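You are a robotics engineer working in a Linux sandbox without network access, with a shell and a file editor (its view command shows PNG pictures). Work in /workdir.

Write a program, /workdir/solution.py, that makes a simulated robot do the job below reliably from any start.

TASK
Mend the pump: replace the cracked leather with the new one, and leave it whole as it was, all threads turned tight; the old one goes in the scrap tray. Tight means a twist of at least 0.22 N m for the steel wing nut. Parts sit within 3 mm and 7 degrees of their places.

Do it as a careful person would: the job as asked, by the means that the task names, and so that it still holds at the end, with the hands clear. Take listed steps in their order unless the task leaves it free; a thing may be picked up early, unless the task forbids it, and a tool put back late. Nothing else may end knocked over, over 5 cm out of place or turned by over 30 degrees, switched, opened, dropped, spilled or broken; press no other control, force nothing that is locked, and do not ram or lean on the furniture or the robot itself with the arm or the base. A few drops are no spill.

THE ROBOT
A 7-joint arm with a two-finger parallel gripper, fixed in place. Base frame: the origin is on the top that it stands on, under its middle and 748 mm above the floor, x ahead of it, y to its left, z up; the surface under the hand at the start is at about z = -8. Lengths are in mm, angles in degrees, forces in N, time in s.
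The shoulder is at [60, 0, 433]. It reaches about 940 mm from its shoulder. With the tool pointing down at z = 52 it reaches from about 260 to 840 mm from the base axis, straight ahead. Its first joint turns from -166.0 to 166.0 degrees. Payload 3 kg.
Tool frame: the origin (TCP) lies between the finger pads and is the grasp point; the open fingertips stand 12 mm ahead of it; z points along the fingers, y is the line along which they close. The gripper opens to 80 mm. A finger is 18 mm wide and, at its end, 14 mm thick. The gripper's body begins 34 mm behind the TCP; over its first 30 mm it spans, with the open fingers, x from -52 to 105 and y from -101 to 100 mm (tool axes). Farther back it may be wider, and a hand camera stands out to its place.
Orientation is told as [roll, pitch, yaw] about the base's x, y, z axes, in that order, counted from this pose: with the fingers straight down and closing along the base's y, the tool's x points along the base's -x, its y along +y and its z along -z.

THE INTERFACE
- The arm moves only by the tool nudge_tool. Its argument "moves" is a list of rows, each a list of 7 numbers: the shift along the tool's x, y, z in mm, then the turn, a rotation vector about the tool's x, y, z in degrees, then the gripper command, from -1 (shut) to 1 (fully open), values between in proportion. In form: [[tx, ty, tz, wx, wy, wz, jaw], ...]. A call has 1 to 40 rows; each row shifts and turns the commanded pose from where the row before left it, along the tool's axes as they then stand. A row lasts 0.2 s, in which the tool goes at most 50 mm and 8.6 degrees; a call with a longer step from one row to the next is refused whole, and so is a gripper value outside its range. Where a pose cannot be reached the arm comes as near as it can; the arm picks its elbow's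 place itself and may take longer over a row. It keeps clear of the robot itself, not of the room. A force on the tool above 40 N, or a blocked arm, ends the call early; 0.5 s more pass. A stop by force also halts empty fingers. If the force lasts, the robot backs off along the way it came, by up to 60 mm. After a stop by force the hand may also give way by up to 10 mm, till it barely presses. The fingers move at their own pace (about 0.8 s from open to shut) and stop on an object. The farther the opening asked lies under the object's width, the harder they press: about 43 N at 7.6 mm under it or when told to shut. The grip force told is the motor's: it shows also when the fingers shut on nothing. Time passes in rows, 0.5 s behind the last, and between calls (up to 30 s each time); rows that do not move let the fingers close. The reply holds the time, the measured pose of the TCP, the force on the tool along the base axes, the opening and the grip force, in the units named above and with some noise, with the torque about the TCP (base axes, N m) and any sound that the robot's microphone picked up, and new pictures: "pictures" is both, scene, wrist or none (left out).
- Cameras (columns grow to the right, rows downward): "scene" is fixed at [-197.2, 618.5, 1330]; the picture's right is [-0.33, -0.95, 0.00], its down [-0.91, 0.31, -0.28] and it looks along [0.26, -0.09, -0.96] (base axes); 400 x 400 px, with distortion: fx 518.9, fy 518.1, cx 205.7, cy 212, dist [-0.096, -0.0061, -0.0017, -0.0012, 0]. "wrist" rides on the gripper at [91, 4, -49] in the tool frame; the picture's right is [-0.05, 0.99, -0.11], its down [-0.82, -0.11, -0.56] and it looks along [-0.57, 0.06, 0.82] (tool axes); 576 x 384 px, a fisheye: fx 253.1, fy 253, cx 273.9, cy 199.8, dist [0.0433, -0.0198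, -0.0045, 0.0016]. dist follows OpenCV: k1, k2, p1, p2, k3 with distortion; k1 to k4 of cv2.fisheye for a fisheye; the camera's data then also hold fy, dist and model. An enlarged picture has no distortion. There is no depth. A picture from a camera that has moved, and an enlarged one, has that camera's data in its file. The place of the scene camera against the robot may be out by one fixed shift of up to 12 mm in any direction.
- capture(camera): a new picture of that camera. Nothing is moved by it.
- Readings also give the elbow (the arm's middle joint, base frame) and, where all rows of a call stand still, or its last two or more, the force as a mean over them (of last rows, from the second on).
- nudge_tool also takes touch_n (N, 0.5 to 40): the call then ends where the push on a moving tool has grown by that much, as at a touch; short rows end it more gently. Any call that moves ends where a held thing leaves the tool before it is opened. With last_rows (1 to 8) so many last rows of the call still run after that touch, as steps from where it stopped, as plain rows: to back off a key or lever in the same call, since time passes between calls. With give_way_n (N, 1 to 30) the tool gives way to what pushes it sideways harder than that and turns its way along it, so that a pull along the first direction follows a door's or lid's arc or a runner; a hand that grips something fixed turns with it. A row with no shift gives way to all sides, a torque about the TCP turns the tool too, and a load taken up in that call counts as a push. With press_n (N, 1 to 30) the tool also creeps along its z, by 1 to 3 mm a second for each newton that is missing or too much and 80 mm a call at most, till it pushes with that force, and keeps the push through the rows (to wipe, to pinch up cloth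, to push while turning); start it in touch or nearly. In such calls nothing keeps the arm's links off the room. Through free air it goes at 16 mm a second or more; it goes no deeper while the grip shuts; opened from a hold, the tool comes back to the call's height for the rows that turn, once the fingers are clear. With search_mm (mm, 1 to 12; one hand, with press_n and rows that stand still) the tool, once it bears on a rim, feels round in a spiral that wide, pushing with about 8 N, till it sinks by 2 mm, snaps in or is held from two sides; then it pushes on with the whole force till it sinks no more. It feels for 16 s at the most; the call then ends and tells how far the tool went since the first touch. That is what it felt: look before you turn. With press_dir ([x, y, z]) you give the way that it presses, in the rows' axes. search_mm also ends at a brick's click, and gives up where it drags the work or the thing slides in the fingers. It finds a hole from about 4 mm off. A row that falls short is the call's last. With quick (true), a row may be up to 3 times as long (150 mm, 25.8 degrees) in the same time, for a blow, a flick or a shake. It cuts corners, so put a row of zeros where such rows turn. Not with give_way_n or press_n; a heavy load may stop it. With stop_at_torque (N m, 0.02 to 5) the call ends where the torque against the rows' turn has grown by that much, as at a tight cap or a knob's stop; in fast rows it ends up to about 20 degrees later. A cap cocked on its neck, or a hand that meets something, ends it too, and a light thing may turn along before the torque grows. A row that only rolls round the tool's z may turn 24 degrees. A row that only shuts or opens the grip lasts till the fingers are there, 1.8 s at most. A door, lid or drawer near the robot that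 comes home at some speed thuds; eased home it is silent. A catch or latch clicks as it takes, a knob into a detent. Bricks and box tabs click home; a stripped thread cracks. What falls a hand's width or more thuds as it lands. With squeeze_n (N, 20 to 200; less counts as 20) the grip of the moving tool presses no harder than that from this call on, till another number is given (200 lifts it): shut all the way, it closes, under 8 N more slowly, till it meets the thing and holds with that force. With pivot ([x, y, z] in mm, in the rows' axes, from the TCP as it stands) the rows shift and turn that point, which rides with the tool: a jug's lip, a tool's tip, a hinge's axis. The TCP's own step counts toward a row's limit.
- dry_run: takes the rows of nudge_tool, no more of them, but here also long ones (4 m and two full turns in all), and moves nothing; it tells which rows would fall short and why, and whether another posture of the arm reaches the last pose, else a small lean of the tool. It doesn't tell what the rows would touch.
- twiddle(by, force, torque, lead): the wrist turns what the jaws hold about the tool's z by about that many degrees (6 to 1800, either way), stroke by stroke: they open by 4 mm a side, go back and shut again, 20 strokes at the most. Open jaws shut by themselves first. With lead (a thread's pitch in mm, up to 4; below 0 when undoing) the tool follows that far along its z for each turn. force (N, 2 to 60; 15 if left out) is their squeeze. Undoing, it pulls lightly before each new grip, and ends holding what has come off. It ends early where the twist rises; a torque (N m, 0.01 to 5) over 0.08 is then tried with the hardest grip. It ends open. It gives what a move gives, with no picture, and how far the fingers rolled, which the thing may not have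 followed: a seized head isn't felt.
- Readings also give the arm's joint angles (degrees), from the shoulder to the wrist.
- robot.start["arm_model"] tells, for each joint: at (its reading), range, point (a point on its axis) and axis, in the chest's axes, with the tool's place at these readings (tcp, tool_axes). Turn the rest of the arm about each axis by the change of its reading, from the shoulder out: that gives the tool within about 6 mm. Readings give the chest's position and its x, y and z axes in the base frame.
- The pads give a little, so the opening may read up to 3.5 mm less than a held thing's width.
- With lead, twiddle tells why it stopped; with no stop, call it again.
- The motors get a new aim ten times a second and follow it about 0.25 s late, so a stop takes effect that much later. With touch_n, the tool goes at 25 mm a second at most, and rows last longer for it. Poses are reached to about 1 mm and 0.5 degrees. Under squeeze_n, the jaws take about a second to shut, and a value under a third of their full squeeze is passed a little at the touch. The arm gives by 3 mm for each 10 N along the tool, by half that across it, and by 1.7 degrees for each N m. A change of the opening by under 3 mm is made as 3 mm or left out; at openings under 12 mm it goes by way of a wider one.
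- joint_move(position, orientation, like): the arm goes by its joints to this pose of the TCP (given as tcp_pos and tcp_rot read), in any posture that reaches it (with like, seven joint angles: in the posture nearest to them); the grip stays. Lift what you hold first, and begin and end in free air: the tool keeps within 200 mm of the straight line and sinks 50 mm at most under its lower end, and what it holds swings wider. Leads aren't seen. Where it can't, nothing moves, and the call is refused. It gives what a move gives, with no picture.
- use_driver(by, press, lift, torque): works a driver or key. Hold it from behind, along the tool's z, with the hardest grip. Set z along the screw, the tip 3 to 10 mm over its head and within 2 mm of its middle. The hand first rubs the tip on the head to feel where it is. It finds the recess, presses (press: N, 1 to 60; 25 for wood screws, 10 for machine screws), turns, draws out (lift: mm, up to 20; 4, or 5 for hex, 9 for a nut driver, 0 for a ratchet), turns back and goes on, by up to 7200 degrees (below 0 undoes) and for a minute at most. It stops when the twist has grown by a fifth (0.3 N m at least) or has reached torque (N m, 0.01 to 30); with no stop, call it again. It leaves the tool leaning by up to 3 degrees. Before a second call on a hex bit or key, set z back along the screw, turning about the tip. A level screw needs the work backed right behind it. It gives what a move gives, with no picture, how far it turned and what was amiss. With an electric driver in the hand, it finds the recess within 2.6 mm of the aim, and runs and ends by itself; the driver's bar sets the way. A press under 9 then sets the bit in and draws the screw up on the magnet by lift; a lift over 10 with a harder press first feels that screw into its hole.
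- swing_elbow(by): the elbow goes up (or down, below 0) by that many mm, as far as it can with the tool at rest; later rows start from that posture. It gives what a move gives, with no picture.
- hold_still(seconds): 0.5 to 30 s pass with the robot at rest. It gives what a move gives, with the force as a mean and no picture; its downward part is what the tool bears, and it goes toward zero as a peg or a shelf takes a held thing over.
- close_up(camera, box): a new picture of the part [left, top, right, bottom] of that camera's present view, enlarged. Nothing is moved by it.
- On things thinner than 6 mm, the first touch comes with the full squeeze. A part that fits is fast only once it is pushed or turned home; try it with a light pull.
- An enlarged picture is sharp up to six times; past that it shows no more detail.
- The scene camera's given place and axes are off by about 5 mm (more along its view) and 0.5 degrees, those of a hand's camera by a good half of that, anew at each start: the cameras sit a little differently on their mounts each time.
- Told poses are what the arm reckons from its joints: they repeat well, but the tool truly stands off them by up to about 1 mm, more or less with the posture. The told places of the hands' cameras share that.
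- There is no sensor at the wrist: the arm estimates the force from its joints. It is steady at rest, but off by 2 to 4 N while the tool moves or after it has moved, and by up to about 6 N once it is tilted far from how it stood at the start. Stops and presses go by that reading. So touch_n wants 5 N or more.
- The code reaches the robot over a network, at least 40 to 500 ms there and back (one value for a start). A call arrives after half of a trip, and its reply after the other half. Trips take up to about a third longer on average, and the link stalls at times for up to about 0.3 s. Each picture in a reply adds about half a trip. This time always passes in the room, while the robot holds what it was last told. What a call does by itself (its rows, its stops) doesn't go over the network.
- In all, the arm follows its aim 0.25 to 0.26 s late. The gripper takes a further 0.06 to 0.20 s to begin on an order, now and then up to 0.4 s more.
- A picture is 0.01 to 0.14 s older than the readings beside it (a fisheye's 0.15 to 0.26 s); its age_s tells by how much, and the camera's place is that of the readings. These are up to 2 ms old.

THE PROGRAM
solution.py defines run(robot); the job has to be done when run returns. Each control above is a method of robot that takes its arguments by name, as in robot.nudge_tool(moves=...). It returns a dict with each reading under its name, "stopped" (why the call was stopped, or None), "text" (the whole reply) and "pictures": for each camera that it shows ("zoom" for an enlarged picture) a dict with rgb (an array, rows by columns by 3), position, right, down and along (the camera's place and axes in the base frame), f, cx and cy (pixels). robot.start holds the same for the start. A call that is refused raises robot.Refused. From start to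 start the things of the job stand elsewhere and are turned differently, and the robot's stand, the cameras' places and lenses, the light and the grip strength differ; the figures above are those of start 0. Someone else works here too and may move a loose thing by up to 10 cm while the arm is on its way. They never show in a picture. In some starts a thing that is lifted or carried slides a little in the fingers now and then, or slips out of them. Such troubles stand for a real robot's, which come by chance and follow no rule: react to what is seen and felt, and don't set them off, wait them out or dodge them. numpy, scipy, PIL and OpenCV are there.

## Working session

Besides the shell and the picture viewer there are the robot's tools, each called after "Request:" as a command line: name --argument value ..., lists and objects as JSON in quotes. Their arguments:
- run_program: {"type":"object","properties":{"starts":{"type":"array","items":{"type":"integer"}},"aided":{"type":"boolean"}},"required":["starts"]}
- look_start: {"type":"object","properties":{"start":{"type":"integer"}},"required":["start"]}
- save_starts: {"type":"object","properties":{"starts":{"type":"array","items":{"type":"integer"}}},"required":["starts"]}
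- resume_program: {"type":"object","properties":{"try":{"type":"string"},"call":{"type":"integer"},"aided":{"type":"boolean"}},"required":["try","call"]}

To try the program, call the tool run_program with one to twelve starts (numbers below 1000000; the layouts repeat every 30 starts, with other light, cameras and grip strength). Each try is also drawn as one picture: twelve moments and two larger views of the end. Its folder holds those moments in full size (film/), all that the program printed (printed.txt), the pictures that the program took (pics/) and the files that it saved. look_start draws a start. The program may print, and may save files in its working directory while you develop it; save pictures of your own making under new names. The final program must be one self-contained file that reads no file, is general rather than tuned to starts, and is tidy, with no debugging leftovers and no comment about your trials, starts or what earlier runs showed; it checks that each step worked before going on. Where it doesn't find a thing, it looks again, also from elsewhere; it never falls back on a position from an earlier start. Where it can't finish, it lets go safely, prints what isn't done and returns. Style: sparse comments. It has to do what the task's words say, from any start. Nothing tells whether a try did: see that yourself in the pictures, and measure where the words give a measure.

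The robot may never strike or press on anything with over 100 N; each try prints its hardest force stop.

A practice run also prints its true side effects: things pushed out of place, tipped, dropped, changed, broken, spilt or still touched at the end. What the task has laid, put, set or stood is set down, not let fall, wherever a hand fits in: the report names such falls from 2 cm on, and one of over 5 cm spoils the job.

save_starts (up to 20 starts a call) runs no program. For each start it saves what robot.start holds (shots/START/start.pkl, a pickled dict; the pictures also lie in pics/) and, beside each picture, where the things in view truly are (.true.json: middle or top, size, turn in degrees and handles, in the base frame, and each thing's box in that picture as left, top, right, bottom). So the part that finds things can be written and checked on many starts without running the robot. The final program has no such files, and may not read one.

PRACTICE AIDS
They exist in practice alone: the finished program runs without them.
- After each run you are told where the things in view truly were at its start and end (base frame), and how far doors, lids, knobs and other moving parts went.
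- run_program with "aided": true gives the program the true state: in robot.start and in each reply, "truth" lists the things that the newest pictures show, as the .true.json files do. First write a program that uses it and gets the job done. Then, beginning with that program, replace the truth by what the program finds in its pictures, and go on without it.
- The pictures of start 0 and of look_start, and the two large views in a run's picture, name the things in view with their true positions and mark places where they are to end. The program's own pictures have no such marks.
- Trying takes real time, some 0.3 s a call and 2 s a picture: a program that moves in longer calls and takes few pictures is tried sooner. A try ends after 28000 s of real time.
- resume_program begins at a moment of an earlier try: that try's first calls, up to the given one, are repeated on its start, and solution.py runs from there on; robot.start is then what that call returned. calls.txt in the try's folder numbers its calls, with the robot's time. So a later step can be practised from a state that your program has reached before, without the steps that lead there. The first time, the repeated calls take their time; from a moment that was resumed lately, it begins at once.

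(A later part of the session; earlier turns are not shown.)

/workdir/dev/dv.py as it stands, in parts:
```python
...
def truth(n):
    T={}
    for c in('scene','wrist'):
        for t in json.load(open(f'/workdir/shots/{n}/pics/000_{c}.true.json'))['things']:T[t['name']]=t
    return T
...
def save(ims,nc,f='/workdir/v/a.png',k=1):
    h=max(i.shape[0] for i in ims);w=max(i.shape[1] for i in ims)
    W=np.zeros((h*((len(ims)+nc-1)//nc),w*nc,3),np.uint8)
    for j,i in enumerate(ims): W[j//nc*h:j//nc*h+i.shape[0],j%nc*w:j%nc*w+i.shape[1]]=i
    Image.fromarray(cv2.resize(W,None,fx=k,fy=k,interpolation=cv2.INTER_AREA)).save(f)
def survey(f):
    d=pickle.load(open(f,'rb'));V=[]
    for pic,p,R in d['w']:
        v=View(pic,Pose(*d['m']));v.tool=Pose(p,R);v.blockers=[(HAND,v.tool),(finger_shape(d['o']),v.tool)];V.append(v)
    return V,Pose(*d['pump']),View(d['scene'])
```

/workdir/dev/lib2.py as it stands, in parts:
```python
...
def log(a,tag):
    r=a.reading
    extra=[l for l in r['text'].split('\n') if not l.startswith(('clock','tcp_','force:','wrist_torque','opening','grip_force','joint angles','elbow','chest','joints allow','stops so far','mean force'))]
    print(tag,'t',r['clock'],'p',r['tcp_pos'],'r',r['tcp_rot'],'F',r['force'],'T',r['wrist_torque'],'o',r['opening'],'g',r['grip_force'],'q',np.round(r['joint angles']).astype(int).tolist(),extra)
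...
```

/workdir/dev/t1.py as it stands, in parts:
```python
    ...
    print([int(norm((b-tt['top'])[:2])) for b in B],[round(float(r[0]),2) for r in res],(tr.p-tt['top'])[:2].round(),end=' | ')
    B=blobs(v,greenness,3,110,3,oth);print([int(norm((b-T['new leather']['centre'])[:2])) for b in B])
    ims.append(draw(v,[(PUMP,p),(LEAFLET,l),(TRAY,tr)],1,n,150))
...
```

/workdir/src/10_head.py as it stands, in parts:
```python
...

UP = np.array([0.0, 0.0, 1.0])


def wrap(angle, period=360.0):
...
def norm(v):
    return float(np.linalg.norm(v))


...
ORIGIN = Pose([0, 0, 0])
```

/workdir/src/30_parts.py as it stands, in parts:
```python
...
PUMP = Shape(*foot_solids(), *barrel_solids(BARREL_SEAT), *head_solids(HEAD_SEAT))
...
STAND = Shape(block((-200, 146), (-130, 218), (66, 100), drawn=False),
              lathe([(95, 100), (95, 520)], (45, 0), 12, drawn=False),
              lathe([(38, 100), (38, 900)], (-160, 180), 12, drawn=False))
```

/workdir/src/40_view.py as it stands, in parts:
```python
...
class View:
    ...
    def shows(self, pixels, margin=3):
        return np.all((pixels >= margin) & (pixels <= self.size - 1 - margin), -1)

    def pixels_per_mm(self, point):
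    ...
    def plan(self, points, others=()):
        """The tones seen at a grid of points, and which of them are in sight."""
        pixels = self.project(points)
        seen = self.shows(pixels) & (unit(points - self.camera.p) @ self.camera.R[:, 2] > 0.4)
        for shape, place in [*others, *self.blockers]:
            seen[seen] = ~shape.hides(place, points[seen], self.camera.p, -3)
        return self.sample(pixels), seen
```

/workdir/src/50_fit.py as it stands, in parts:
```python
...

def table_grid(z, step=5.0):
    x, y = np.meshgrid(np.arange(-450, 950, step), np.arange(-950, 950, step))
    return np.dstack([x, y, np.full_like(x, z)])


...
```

View /workdir/v/a.png

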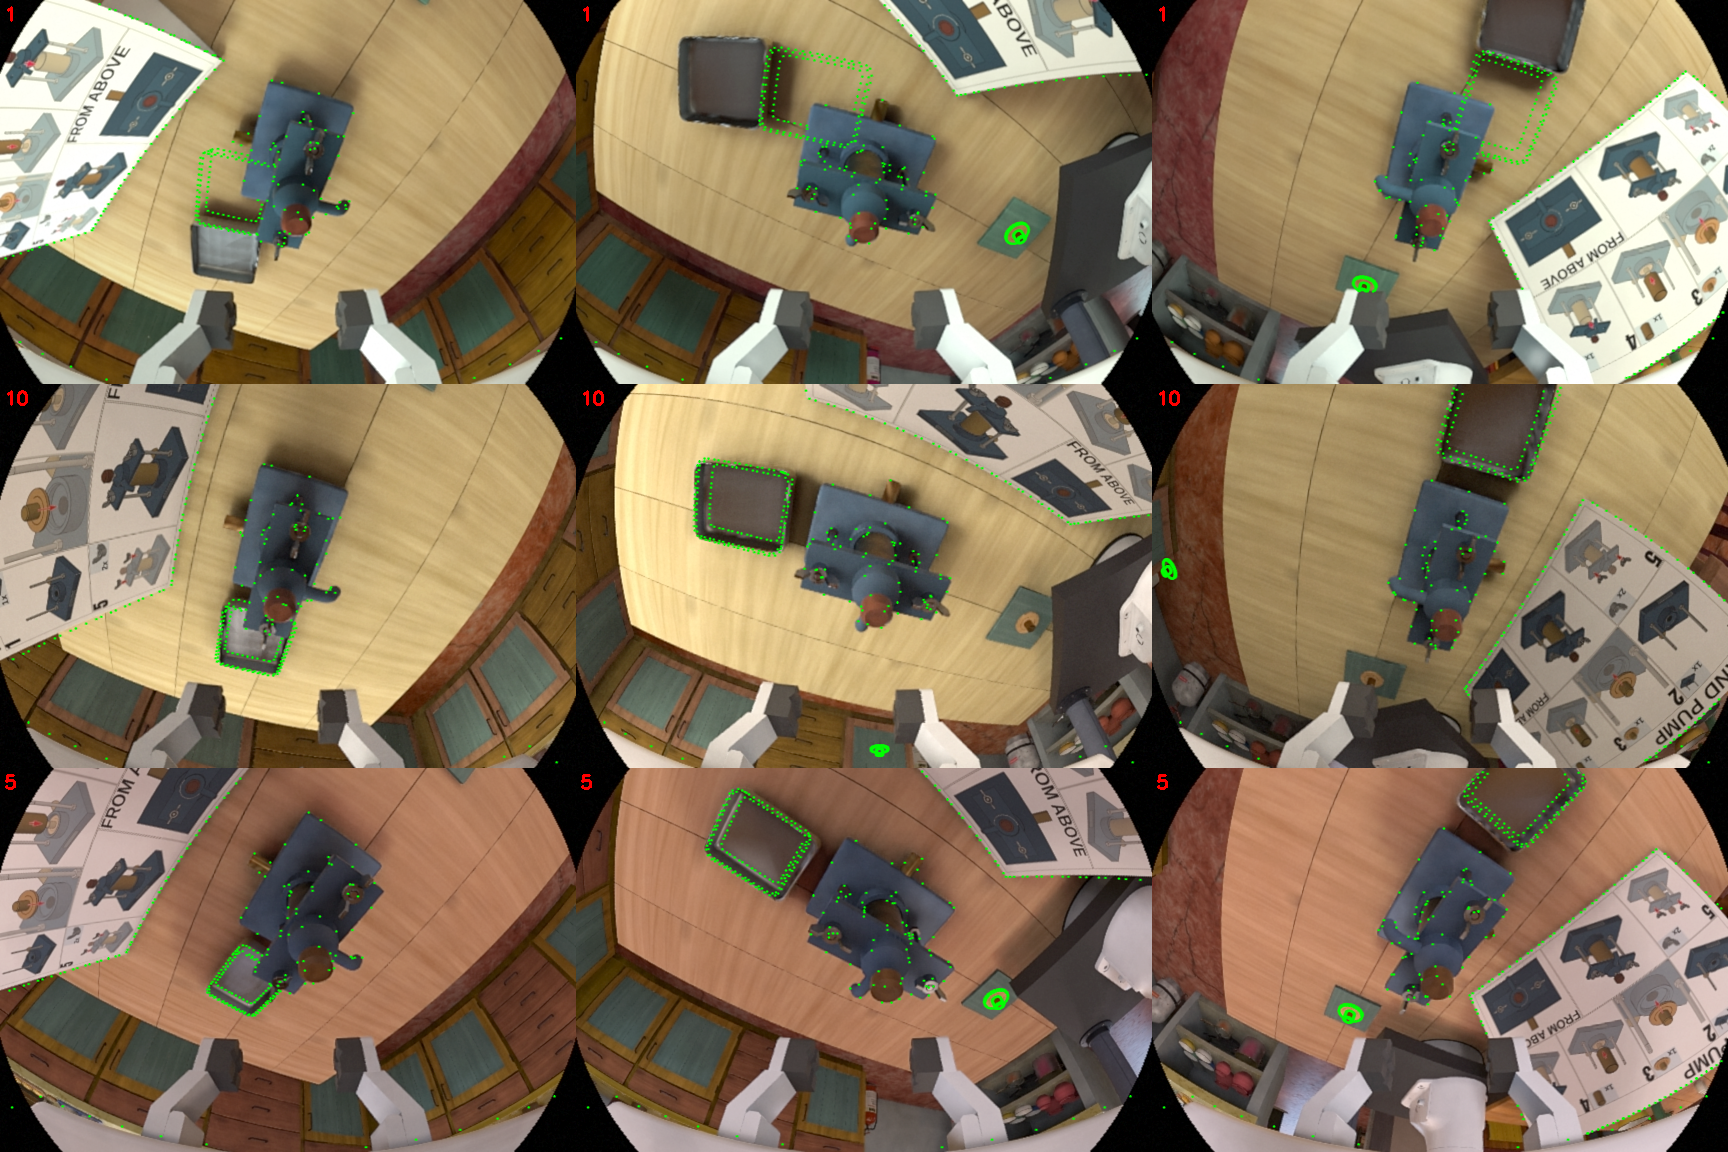

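```bash
cd /workdir && python3 - <<'E'
s=open('/workdir/src/50_fit.py').read()
a=s.index('def table_grid(')
s=s[:a]+'''def table_grid(z):
    x, y = np.meshgrid(np.arange(-450, 950, CELL), np.arange(-950, 950, CELL))
    return np.dstack([x, y, np.full_like(x, z)])


def blobs(points, values, seen, size):
    """The grid's points where the values stand out over a patch of that size, the plainest first."""
    def mean(width):
        cover = cv2.GaussianBlur(seen.astype(np.float32), (0, 0), width / CELL)
        return cv2.GaussianBlur((values * seen).astype(np.float32), (0, 0), width / CELL) / (cover + 1e-3), cover

    (inner, cover), (outer, _) = mean(0.25 * size), mean(0.8 * size)
    contrast = (inner - outer) * cover
    peaks = (contrast == cv2.dilate(contrast, np.ones((9, 9)))) & (contrast > 0.01)
    peaks &= np.hypot(points[..., 0], points[..., 1]) < 900
    return points[peaks][np.argsort(-contrast[peaks])]


class TableMap:
    """How unlike bare table each cell looks, in the view that shows it most like it."""

    def __init__(self, views, centre):
        self.points = table_grid(centre[2])
        near = np.linalg.norm(self.points - centre, axis=2) < 330
        self.odd = np.full(near.shape, np.inf)
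        for view in views:
            tones, seen = view.plan(self.points, [(STAND, ORIGIN)])
            if (seen & near).sum() > 1500:
                tones = np.log(np.exp(tones) - 15)
                some = tones[seen & near][::23]
                alike = self.difference(some[:, None] - some) < 0.1
                wood = np.median(some[alike[alike.sum(1).argmax()]], 0)
                self.odd[seen] = np.minimum(self.odd, self.difference(tones - wood))[seen]
        self.seen = np.isfinite(self.odd)
        self.odd = np.minimum(self.odd, 0.4).astype(np.float32)
        bare = cv2.medianBlur(self.odd, 3) < 0.17
        self.room = CELL * cv2.distanceTransform(bare.astype(np.uint8), cv2.DIST_L2, 5)

    @staticmethod
    def difference(tones):
        light = tones.mean(-1, keepdims=True)
        return np.linalg.norm(tones - light, axis=-1) + 0.1 * np.abs(light[..., 0])

    def things(self, size):
        return blobs(self.points, self.odd, self.seen, size)


'''
open('/workdir/src/50_fit.py','w').write(s)
s=open('/workdir/src/10_head.py').read()
s=s.replace("UP = np.array([0.0, 0.0, 1.0])\n","UP = np.array([0.0, 0.0, 1.0])\nCELL = 5.0\n")
open('/workdir/src/10_head.py','w').write(s)
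s=open('/workdir/src/40_view.py').read()
s=s.replace('''        return np.all((pixels >= margin) & (pixels <= self.size - 1 - margin), -1)
''','''        inside = np.all((pixels >= margin) & (pixels <= self.size - 1 - margin), -1)
        if self.data.get("model") == "fisheye":
            inside &= np.linalg.norm(pixels - self.size / 2, axis=-1) < 0.51 * self.size[0]
        return inside
''').replace("@ self.camera.R[:, 2] > 0.4)","@ self.camera.R[:, 2] > 0.3)")
open('/workdir/src/40_view.py','w').write(s)
E
cat > dev/t2.py <<'E'
from dv import *
ims=[];ST=[(STAND,ORIGIN)]
for f in sorted(glob.glob('/workdir/runs/0[12]*/survey.pkl')):
    n=int(f.split('start')[1].split('/')[0]);T=truth(n);V,p,sv=survey(f);W=V[:4];t=time.time()
    oth=ST+[(PUMP,p)]
    M=TableMap(W,p.p);tt=T['scrap']['top'];tl=T['new leather']['centre']
    B=M.things(125)[:8]
    ys,xs=np.nonzero(W[0].rgb.max(2)>25);c,r=cv2.minEnclosingCircle(np.stack([xs,ys],1).astype(np.float32))
    print(n,[int(norm((b-tt)[:2])) for b in B],[int(norm((b-tl)[:2])) for b in B],round(time.time()-t,1),np.round([*c,r]),W[0].centre.round(),W[0].focal[0])
    im=np.dstack([M.odd*600,M.odd*600+(M.room>55)*90,M.odd*600+~M.seen*15-M.seen*(M.odd>.17)*80]).clip(0,255).astype(np.uint8)
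    for b in B:cv2.circle(im,(int((b[0]+450)/5),int((b[1]+950)/5)),3,(255,0,0),-1)
    cv2.putText(im,str(n),(4,20),0,.6,(255,0,0),2);ims.append(im)
save(ims,5)
E
cd dev && OMP_NUM_THREADS=1 python3 t2.py
```

```text
9 [295, 23, 206, 549, 731, 537, 902, 783] [266, 579, 355, 6, 245, 274, 366, 413] 1.3 [288. 197. 308.] [288. 197.] 266.1
0 [12, 510, 239, 298, 501, 420, 396, 511] [523, 2, 277, 489, 237, 533, 639, 423] 3.3 [274. 200. 289.] [274. 200.] 253.1
1 [16, 191, 256, 518, 920, 311, 853, 266] [543, 336, 269, 7, 440, 343, 472, 458] 2.6 [283. 193. 308.] [283. 193.] 267.1
10 [140, 229, 489, 28, 948, 430, 460, 616] [363, 276, 15, 476, 483, 564, 256, 388] 1.5 [293. 197. 305.] [293. 197.] 268.6
11 [22, 298, 204, 519, 645, 260, 632, 404] [560, 245, 340, 21, 139, 493, 388, 597] 1.0 [292. 199. 324.] [292. 199.] 278.2
12 [178, 491, 881, 8, 551, 378, 267, 742] [336, 18, 389, 509, 424, 320, 573, 538] 0.9 [287. 192. 321.] [287. 192.] 284.3
2 [234, 174, 471, 2, 468, 266, 683, 466] [263, 321, 18, 488, 267, 454, 375, 495] 0.9 [294. 189. 317.] [294. 189.] 280.4
3 [211, 481, 411, 763, 868, 855, 741, 485] [278, 8, 356, 411, 395, 366, 541, 622] 3.2 [280. 184. 303.] [280. 184.] 261.9
4 [16, 174, 259, 500, 421, 634, 588, 344] [530, 340, 255, 17, 275, 150, 393, 676] 1.2 [287. 188. 306.] [287. 188.] 255.9
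5 [134, 239, 494, 268, 51, 357, 298, 855] [367, 263, 8, 604, 552, 320, 418, 354] 1.2 [288. 187. 300.] [288. 186.] 248.5
6 [18, 277, 723, 541, 446, 515, 894, 913] [568, 278, 237, 10, 300, 457, 344, 405] 3.4 [281. 192. 308.] [281. 192.] 268.6
7 [15, 280, 185, 532, 684, 377, 252, 756] [554, 259, 354, 8, 261, 310, 575, 388] 1.1 [294. 197. 314.] [294. 197.] 263.4
8 [547, 5, 194, 284, 617, 677, 467, 519] [5, 552, 363, 271, 381, 167, 295, 431] 1.4 [296. 193. 305.] [296. 193.] 268.8
```

View /workdir/v/a.png

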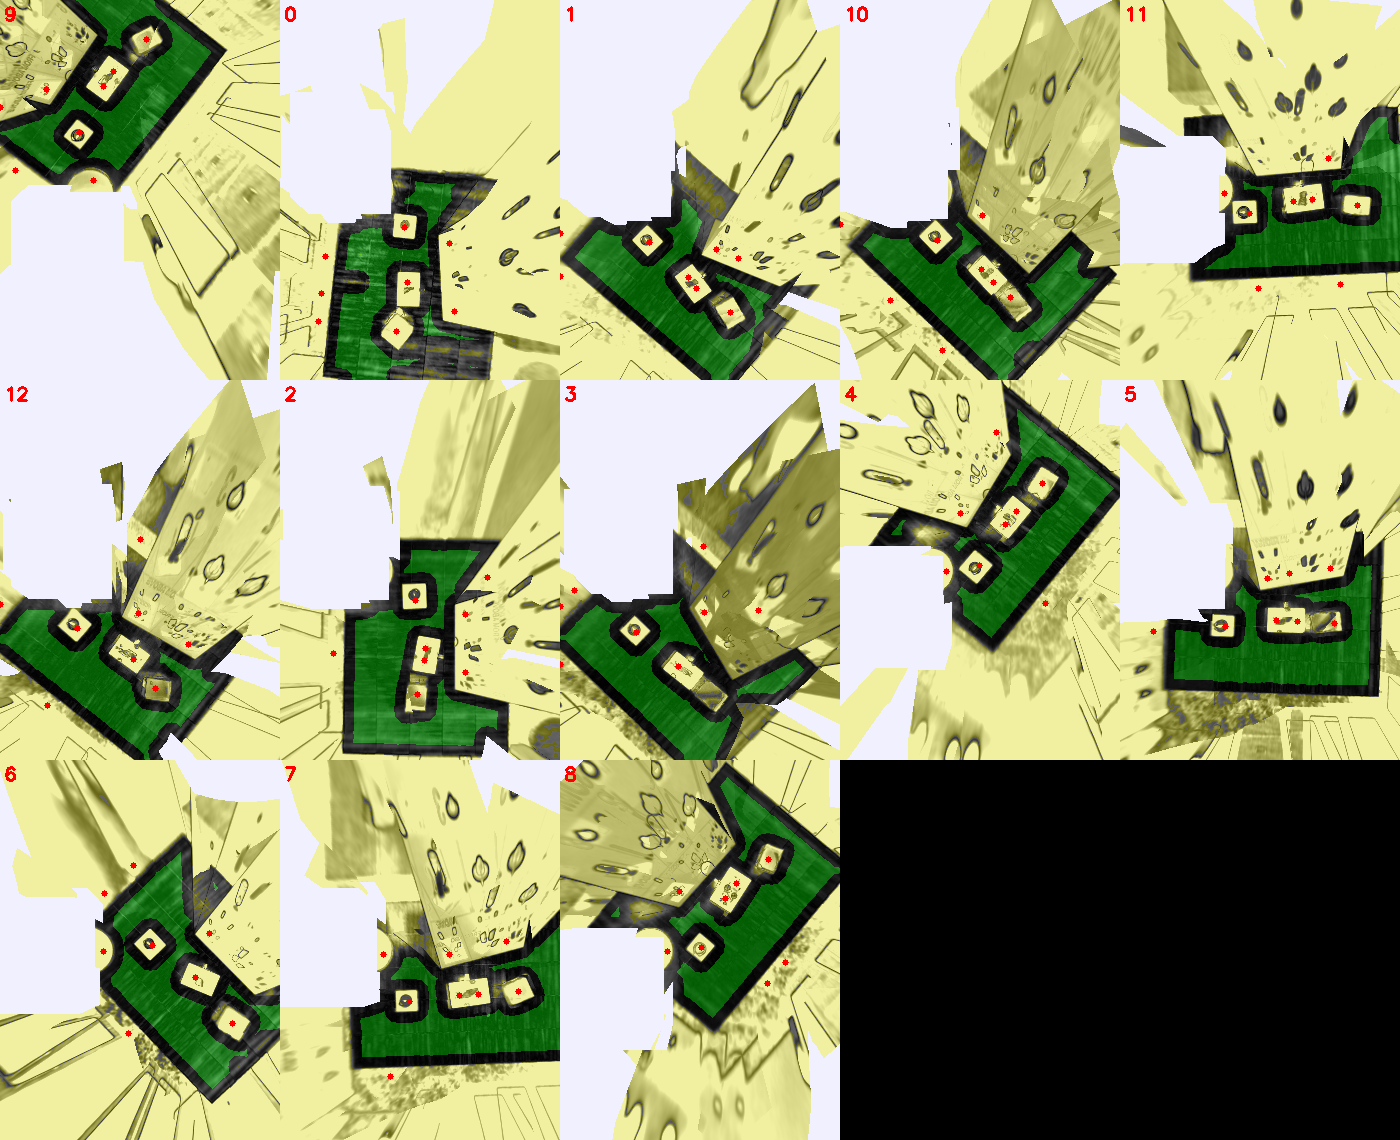

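```bash
cd /workdir && wc src/*.py && cat src/10_head.py src/20_shape.py src/30_parts.py
```

```text
   77   216  1827 src/10_head.py
  131   738  6098 src/20_shape.py
   71   501  3899 src/30_parts.py
  108   728  6056 src/40_view.py
  151   837  7497 src/50_fit.py
  119   536  5042 src/60_arm.py
   47   267  2536 src/70_eyes.py
  704  3823 32955 total
"""Replaces the leather of a hand pump: takes the pump apart, swaps the leather and builds it up again."""
import itertools

import cv2
import numpy as np
from scipy.optimize import least_squares
from scipy.spatial.transform import Rotation

UP = np.array([0.0, 0.0, 1.0])
CELL = 5.0


def wrap(angle, period=360.0):
    return (angle + period / 2) % period - period / 2


def turn(vector):
    return Rotation.from_rotvec(vector, degrees=True).as_matrix()


def turn_of(matrix):
    return Rotation.from_matrix(matrix).as_rotvec(degrees=True)


def rz(angle):
    c, s = np.cos(np.radians(angle)), np.sin(np.radians(angle))
    return np.array([[c, -s, 0.0], [s, c, 0.0], [0.0, 0.0, 1.0]])


def unit(v):
    return v / (np.linalg.norm(v, axis=-1, keepdims=True) + 1e-12)


def norm(v):
    return float(np.linalg.norm(v))


def heading(v):
    return float(np.degrees(np.arctan2(v[1], v[0])))


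def at_height(p, z):
    return np.array([p[0], p[1], z], float)


class Pose:
    """Place, orientation and scale of a thing."""

    def __init__(self, p, R=None, s=1.0):
        self.p = np.array(p, float)
        self.R = np.eye(3) if R is None else R
        self.s = s

    def __call__(self, points):
        return self.s * np.asarray(points, float) @ self.R.T + self.p

    def __matmul__(self, other):
        return Pose(self(other.p), self.R @ other.R, self.s * other.s)

    def inverse(self):
        return Pose(-self.R.T @ self.p / self.s, self.R.T, 1 / self.s)

    def moved(self, shift=(0, 0, 0), spin=(0, 0, 0), grow=0.0):
        return Pose(self.p + shift, turn(spin) @ self.R, self.s * (1 + grow))

    @property
    def yaw(self):
        return heading(self.R[:, 0])

    @property
    def tilt(self):
        return float(np.degrees(np.arccos(np.clip(self.R[2, 2], -1, 1))))


ORIGIN = Pose([0, 0, 0])


# ---------------------------------------------------------------- shapes

class Solid:
    """A convex body lofted through rings of corners, with points along its edges."""

    def __init__(self, rings, spacing=3.0, cavities=(), drawn=True):
        v = np.array(rings, float)
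        beside = np.roll(v, -1, 1)
        self.middle = v.mean((0, 1))
        self.radius = np.linalg.norm(v - self.middle, axis=2).max()
        self.corners = v.reshape(-1, 3)
        self.cavities = cavities
        walls = unit(np.cross(beside[1:] - v[:-1], v[1:] - beside[:-1]))
        walls *= np.sign(np.sum(walls * (v[:-1] - self.middle), 2))[..., None]
        caps = unit(np.cross(v, beside).sum(1))[[0, -1]]
        caps *= np.sign(np.sum(caps * (v[[0, -1], 0] - self.middle), 1))[:, None]
        self.normals = np.vstack([walls.reshape(-1, 3), caps])
        self.offsets = np.sum(self.normals * np.vstack([v[:-1].reshape(-1, 3), v[[0, -1], 0]]), 1)
        self._loft = v, beside, walls, caps, spacing
        self.edges = [self.edge_points(1), *[cavity.edge_points(-1) for cavity in cavities]] if drawn else []

    def edge_points(self, side):
        """Rows of place, direction and the normals of the two faces that meet there."""
        v, beside, walls, caps, spacing = self._loft
        walls = side * walls
        ends = np.broadcast_to(caps[:, None], (2, v.shape[1], 3))
        faces = np.concatenate([ends[:1], walls, ends[1:]])
        around = np.stack([v, beside, faces[:-1], faces[1:]], 2).reshape(-1, 4, 3)
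        along = np.stack([v[:-1], v[1:], walls, np.roll(walls, 1, 1)], 2).transpose(1, 0, 2, 3).reshape(-1, 4, 3)
        edges = np.vstack([around, along])
        length = np.linalg.norm(edges[:, 1] - edges[:, 0], axis=1)
        total = np.cumsum(length)
        marks = np.arange(0.47 * spacing, total[-1], spacing)
        index = np.searchsorted(total, marks)
        share = 1 - (total[index] - marks) / length[index]
        points = edges[index]
        run = points[:, 1] - points[:, 0]
        points[:, 0] += share[:, None] * run
        points[:, 1] = unit(run)
        return points

    def span(self, points, ways, inset):
        slope = ways @ self.normals.T
        slope[np.abs(slope) < 1e-9] = 1e-9
        t = (self.offsets - inset - points @ self.normals.T) / slope
        return np.where(slope < 0, t, 0).max(1).clip(0), np.where(slope > 0, t, 1e6).min(1)

    def hides(self, points, ways, inset=0.15):
        to_middle = self.middle - points
        ahead = np.sum(to_middle * ways, 1).clip(0)
        near = np.flatnonzero(np.sum(to_middle ** 2, 1) - ahead ** 2 < (self.radius - min(inset, 0)) ** 2)
        hidden = np.zeros(len(points), bool)
        if len(near):
            enter, leave = self.span(points[near], ways[near], inset)
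            depth = leave - enter
            for cavity in self.cavities:
                a, b = cavity.span(points[near], ways[near], -abs(inset) - 0.05)
                depth -= (np.minimum(b, leave) - np.maximum(a, enter)).clip(0)
            hidden[near] = depth > 0.02
        return hidden


class Shape:
    def __init__(self, *solids):
        self.solids = solids
        edges = np.vstack([e for solid in solids for e in solid.edges] or [np.zeros((0, 4, 3))])
        self.points, self.ways, self.face_a, self.face_b = edges.transpose(1, 0, 2)
        self.crease = np.sum(self.face_a * self.face_b, 1) < 0.83
        self.corners = np.vstack([solid.corners for solid in solids])
        self.middle = (self.corners.min(0) + self.corners.max(0)) / 2
        self.radius = np.linalg.norm(self.corners - self.middle, axis=1).max()

    def hides(self, pose, points, eye, inset=0.15):
        back = pose.inverse()
        points = back(points)
        ways = unit(back(eye) - points)
        hidden = np.zeros(len(points), bool)
        for solid in self.solids:
            hidden |= solid.hides(points, ways, inset)
        return hidden

    def distance(self, pose, points):
        """A lower bound of each point's distance from the shape."""
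        points = pose.inverse()(points)
        return pose.s * np.min([(points @ s.normals.T - s.offsets).max(-1) for s in self.solids], 0)

    def visible(self, pose, eye, others=(), most=100000):
        """Indices of the edge points that show from the eye: outlines and creases."""
        sight = unit(pose.inverse()(eye) - self.points)
        a, b = np.sum(sight * self.face_a, 1), np.sum(sight * self.face_b, 1)
        index = np.flatnonzero(((a > 0) != (b > 0)) | (self.crease & (np.minimum(a, b) > 0.12)))
        if len(index) > most:
            index = index[np.linspace(0, len(index) - 1, most).astype(int)]
        index = index[~self.hides(pose, pose(self.points[index]), eye)]
        for shape, place in others:
            index = index[~shape.hides(place, pose(self.points[index]), eye)]
        return index


def lathe(profile, centre=(0, 0), sides=40, **options):
    a = np.arange(sides) * 2 * np.pi / sides
    rings = [np.stack([centre[0] + r * np.cos(a), centre[1] + r * np.sin(a), np.full(sides, z)], 1)
             for r, z in profile]
    return Solid(rings, **options)


def box_ring(x, y, z):
    return [(x[0], y[0], z), (x[1], y[0], z), (x[1], y[1], z), (x[0], y[1], z)]


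def block(x, y, z, **options):
    return Solid([box_ring(x, y, level) for level in z], **options)


def rod(start, end, radius, **options):
    """A round bar in the plane x = 0, between two (y, z) points."""
    start, end = np.array([0, *start], float), np.array([0, *end], float)
    across = np.cross(unit(end - start), [1, 0, 0])
    a = np.arange(16)[:, None] * np.pi / 8
    ring = radius * (np.cos(a) * [1, 0, 0] + np.sin(a) * across)
    return Solid([start + ring, end + ring], **options)


def rounded_ring(half_x, half_y, radius, z):
    ring = []
    for quarter, (sx, sy) in enumerate([(1, 1), (-1, 1), (-1, -1), (1, -1)]):
        for a in np.radians(90 * quarter + np.linspace(0, 90, 5)):
            ring.append((sx * (half_x - radius) + radius * np.cos(a), sy * (half_y - radius) + radius * np.sin(a), z))
    return ring


# ---------------------------------------------------------------- the things
# Nominal sizes; the real ones are measured as a scale. Each part has its origin under its axis.

STUD_X, STUD_TOP, SOCKET_TOP = 58.0, 147.3, 49.8
LEATHER_SEAT, BARREL_SEAT, HEAD_SEAT, NUT_SEAT, KNOB_TOP = 40.0, 44.0, 110.0, 134.0, 188.0


def foot_solids():
    rim = [(5.6 * (1 - np.sin(a)), 5.6 * (1 - np.cos(a))) for a in np.radians([10, 30, 60, 90])]
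    rim += [(inset, 26.2 - z) for inset, z in rim[::-1]]
    socket = lathe([(25.5, LEATHER_SEAT), (25.5, 47.9)])
    chamfer = lathe([(25.5, 47.9), (27.6, SOCKET_TOP)])
    solids = [Solid([rounded_ring(90 - inset, 60 - inset, 5.6 - inset, z) for inset, z in rim], 4),
              lathe([(34, 26.2), (34, SOCKET_TOP)], sides=28, cavities=(socket, chamfer)),
              rod((50, 14.3), (87.9, 14.3), 9.4)]
    for x in (-STUD_X, STUD_X):
        solids.append(lathe([(3.83, 26.2), (3.83, STUD_TOP - 0.85), (3, STUD_TOP)], (x, 0), 16, spacing=2))
        solids.append(lathe([(8.9, 26.2), (8.9, 33)], (x, 0), 6))
    return solids


def barrel_solids(z=0.0):
    return [lathe([(25, z), (25, z + 80)], spacing=2, cavities=[lathe([(22.6, z), (22.6, z + 80)], spacing=2)])]


def head_solids(z=0.0):
    holes = [lathe([(4.9, z + 14), (4.9, z + 23.5)], (x, 0), 16, spacing=1) for x in (-STUD_X, STUD_X)]
    spout = [(-15, z + 33.8), (-42.3, z + 33.9), (-52, z + 28.9), (-57.9, z + 17.3)]
    return [block((-74, 74), (-26.9, 26.9), (z + 14, z + 23.5), spacing=2, cavities=holes),
            lathe([(18.55, z), (20, z + 4), (20, z + 14)], sides=28),
            lathe([(23.1, z + 23.5), (23.1, z + 39.8), (5.55, z + 52)], sides=28),
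            lathe([(4, z + 50), (4, z + 60)], sides=12),
            lathe([(10.4, z + 57.9), (14, z + 61.1), (14, z + 73.9), (9.95, z + 78)], sides=28, spacing=2),
            *[rod(a, b, 6.55) for a, b in zip(spout, spout[1:])]]


def nut_solids():
    wing = [(7, 2.2), (13.8, 4.2), (20.9, 13.1), (20.7, 22), (12.4, 22), (7, 11.6)]
    hole = lathe([(4.35, 0), (4.35, 11.6)], sides=20, spacing=1)
    return [lathe([(9.04, 0), (9.04, 11.6)], sides=28, spacing=1, cavities=[hole]),
            *[Solid([[(side * r, y, z) for r, z in wing] for y in (-1.87, 1.87)], 1) for side in (-1, 1)]]


def finger_shape(opening):
    solids = []
    for side in (-1, 1):
        y = side * (opening / 2 + np.array([(0, 9.45), (9.45, 14.45), (8.05, 15.6), (16.5, 24.4), (13, 26.5)]))
        solids += [block((-8.5, 8.5), y[0], (-5.75, 9.85), spacing=1),
                   block((-8.5, 8.5), y[1], (-5.75, 9.85), spacing=1),
                   Solid([box_ring((-8.85, 8.85), y[2], -5.75), box_ring((-10.4, 10.4), y[3], -21)], 1.5),
                   block((-10.7, 10.7), y[4], (-38, -20), drawn=False)]
    return Shape(*solids)


FOOT = Shape(*foot_solids())
BARREL = Shape(*barrel_solids())
HEAD = Shape(*head_solids())
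NUT = Shape(*nut_solids())
PUMP = Shape(*foot_solids(), *barrel_solids(BARREL_SEAT), *head_solids(HEAD_SEAT))
LEATHER = Shape(lathe([(25, 0), (25, 4)], spacing=2), lathe([(9, 4), (9, 20.4), (7.4, 22)], sides=28, spacing=1.2))
TRAY = Shape(Solid([rounded_ring(59, 49, 10, 0), rounded_ring(65.5, 55.5, 14, 28)],
                   cavities=[Solid([rounded_ring(55, 45, 8, 4), rounded_ring(62, 52, 11, 28)])]))
LEAFLET = Shape(Solid([box_ring((-210, 210), (-96, -93), 1), box_ring((-210, 210), (40, 43), 264)], 8),
                Solid([box_ring((-150, 150), (-92, 97), 0), box_ring((-150, 150), (42, 45), 255)], drawn=False))
HAND = Shape(Solid([box_ring((-19, 19), (-100, 100), -34), box_ring((-31, 31), (-102, 102), -100)], 14),
             block((-52, -20), (-20, 20), (-85, -45), spacing=14))
STAND = Shape(block((-200, 146), (-130, 218), (66, 100), drawn=False),
              lathe([(95, 100), (95, 520)], (45, 0), 12, drawn=False),
              lathe([(38, 100), (38, 900)], (-160, 180), 12, drawn=False))
```

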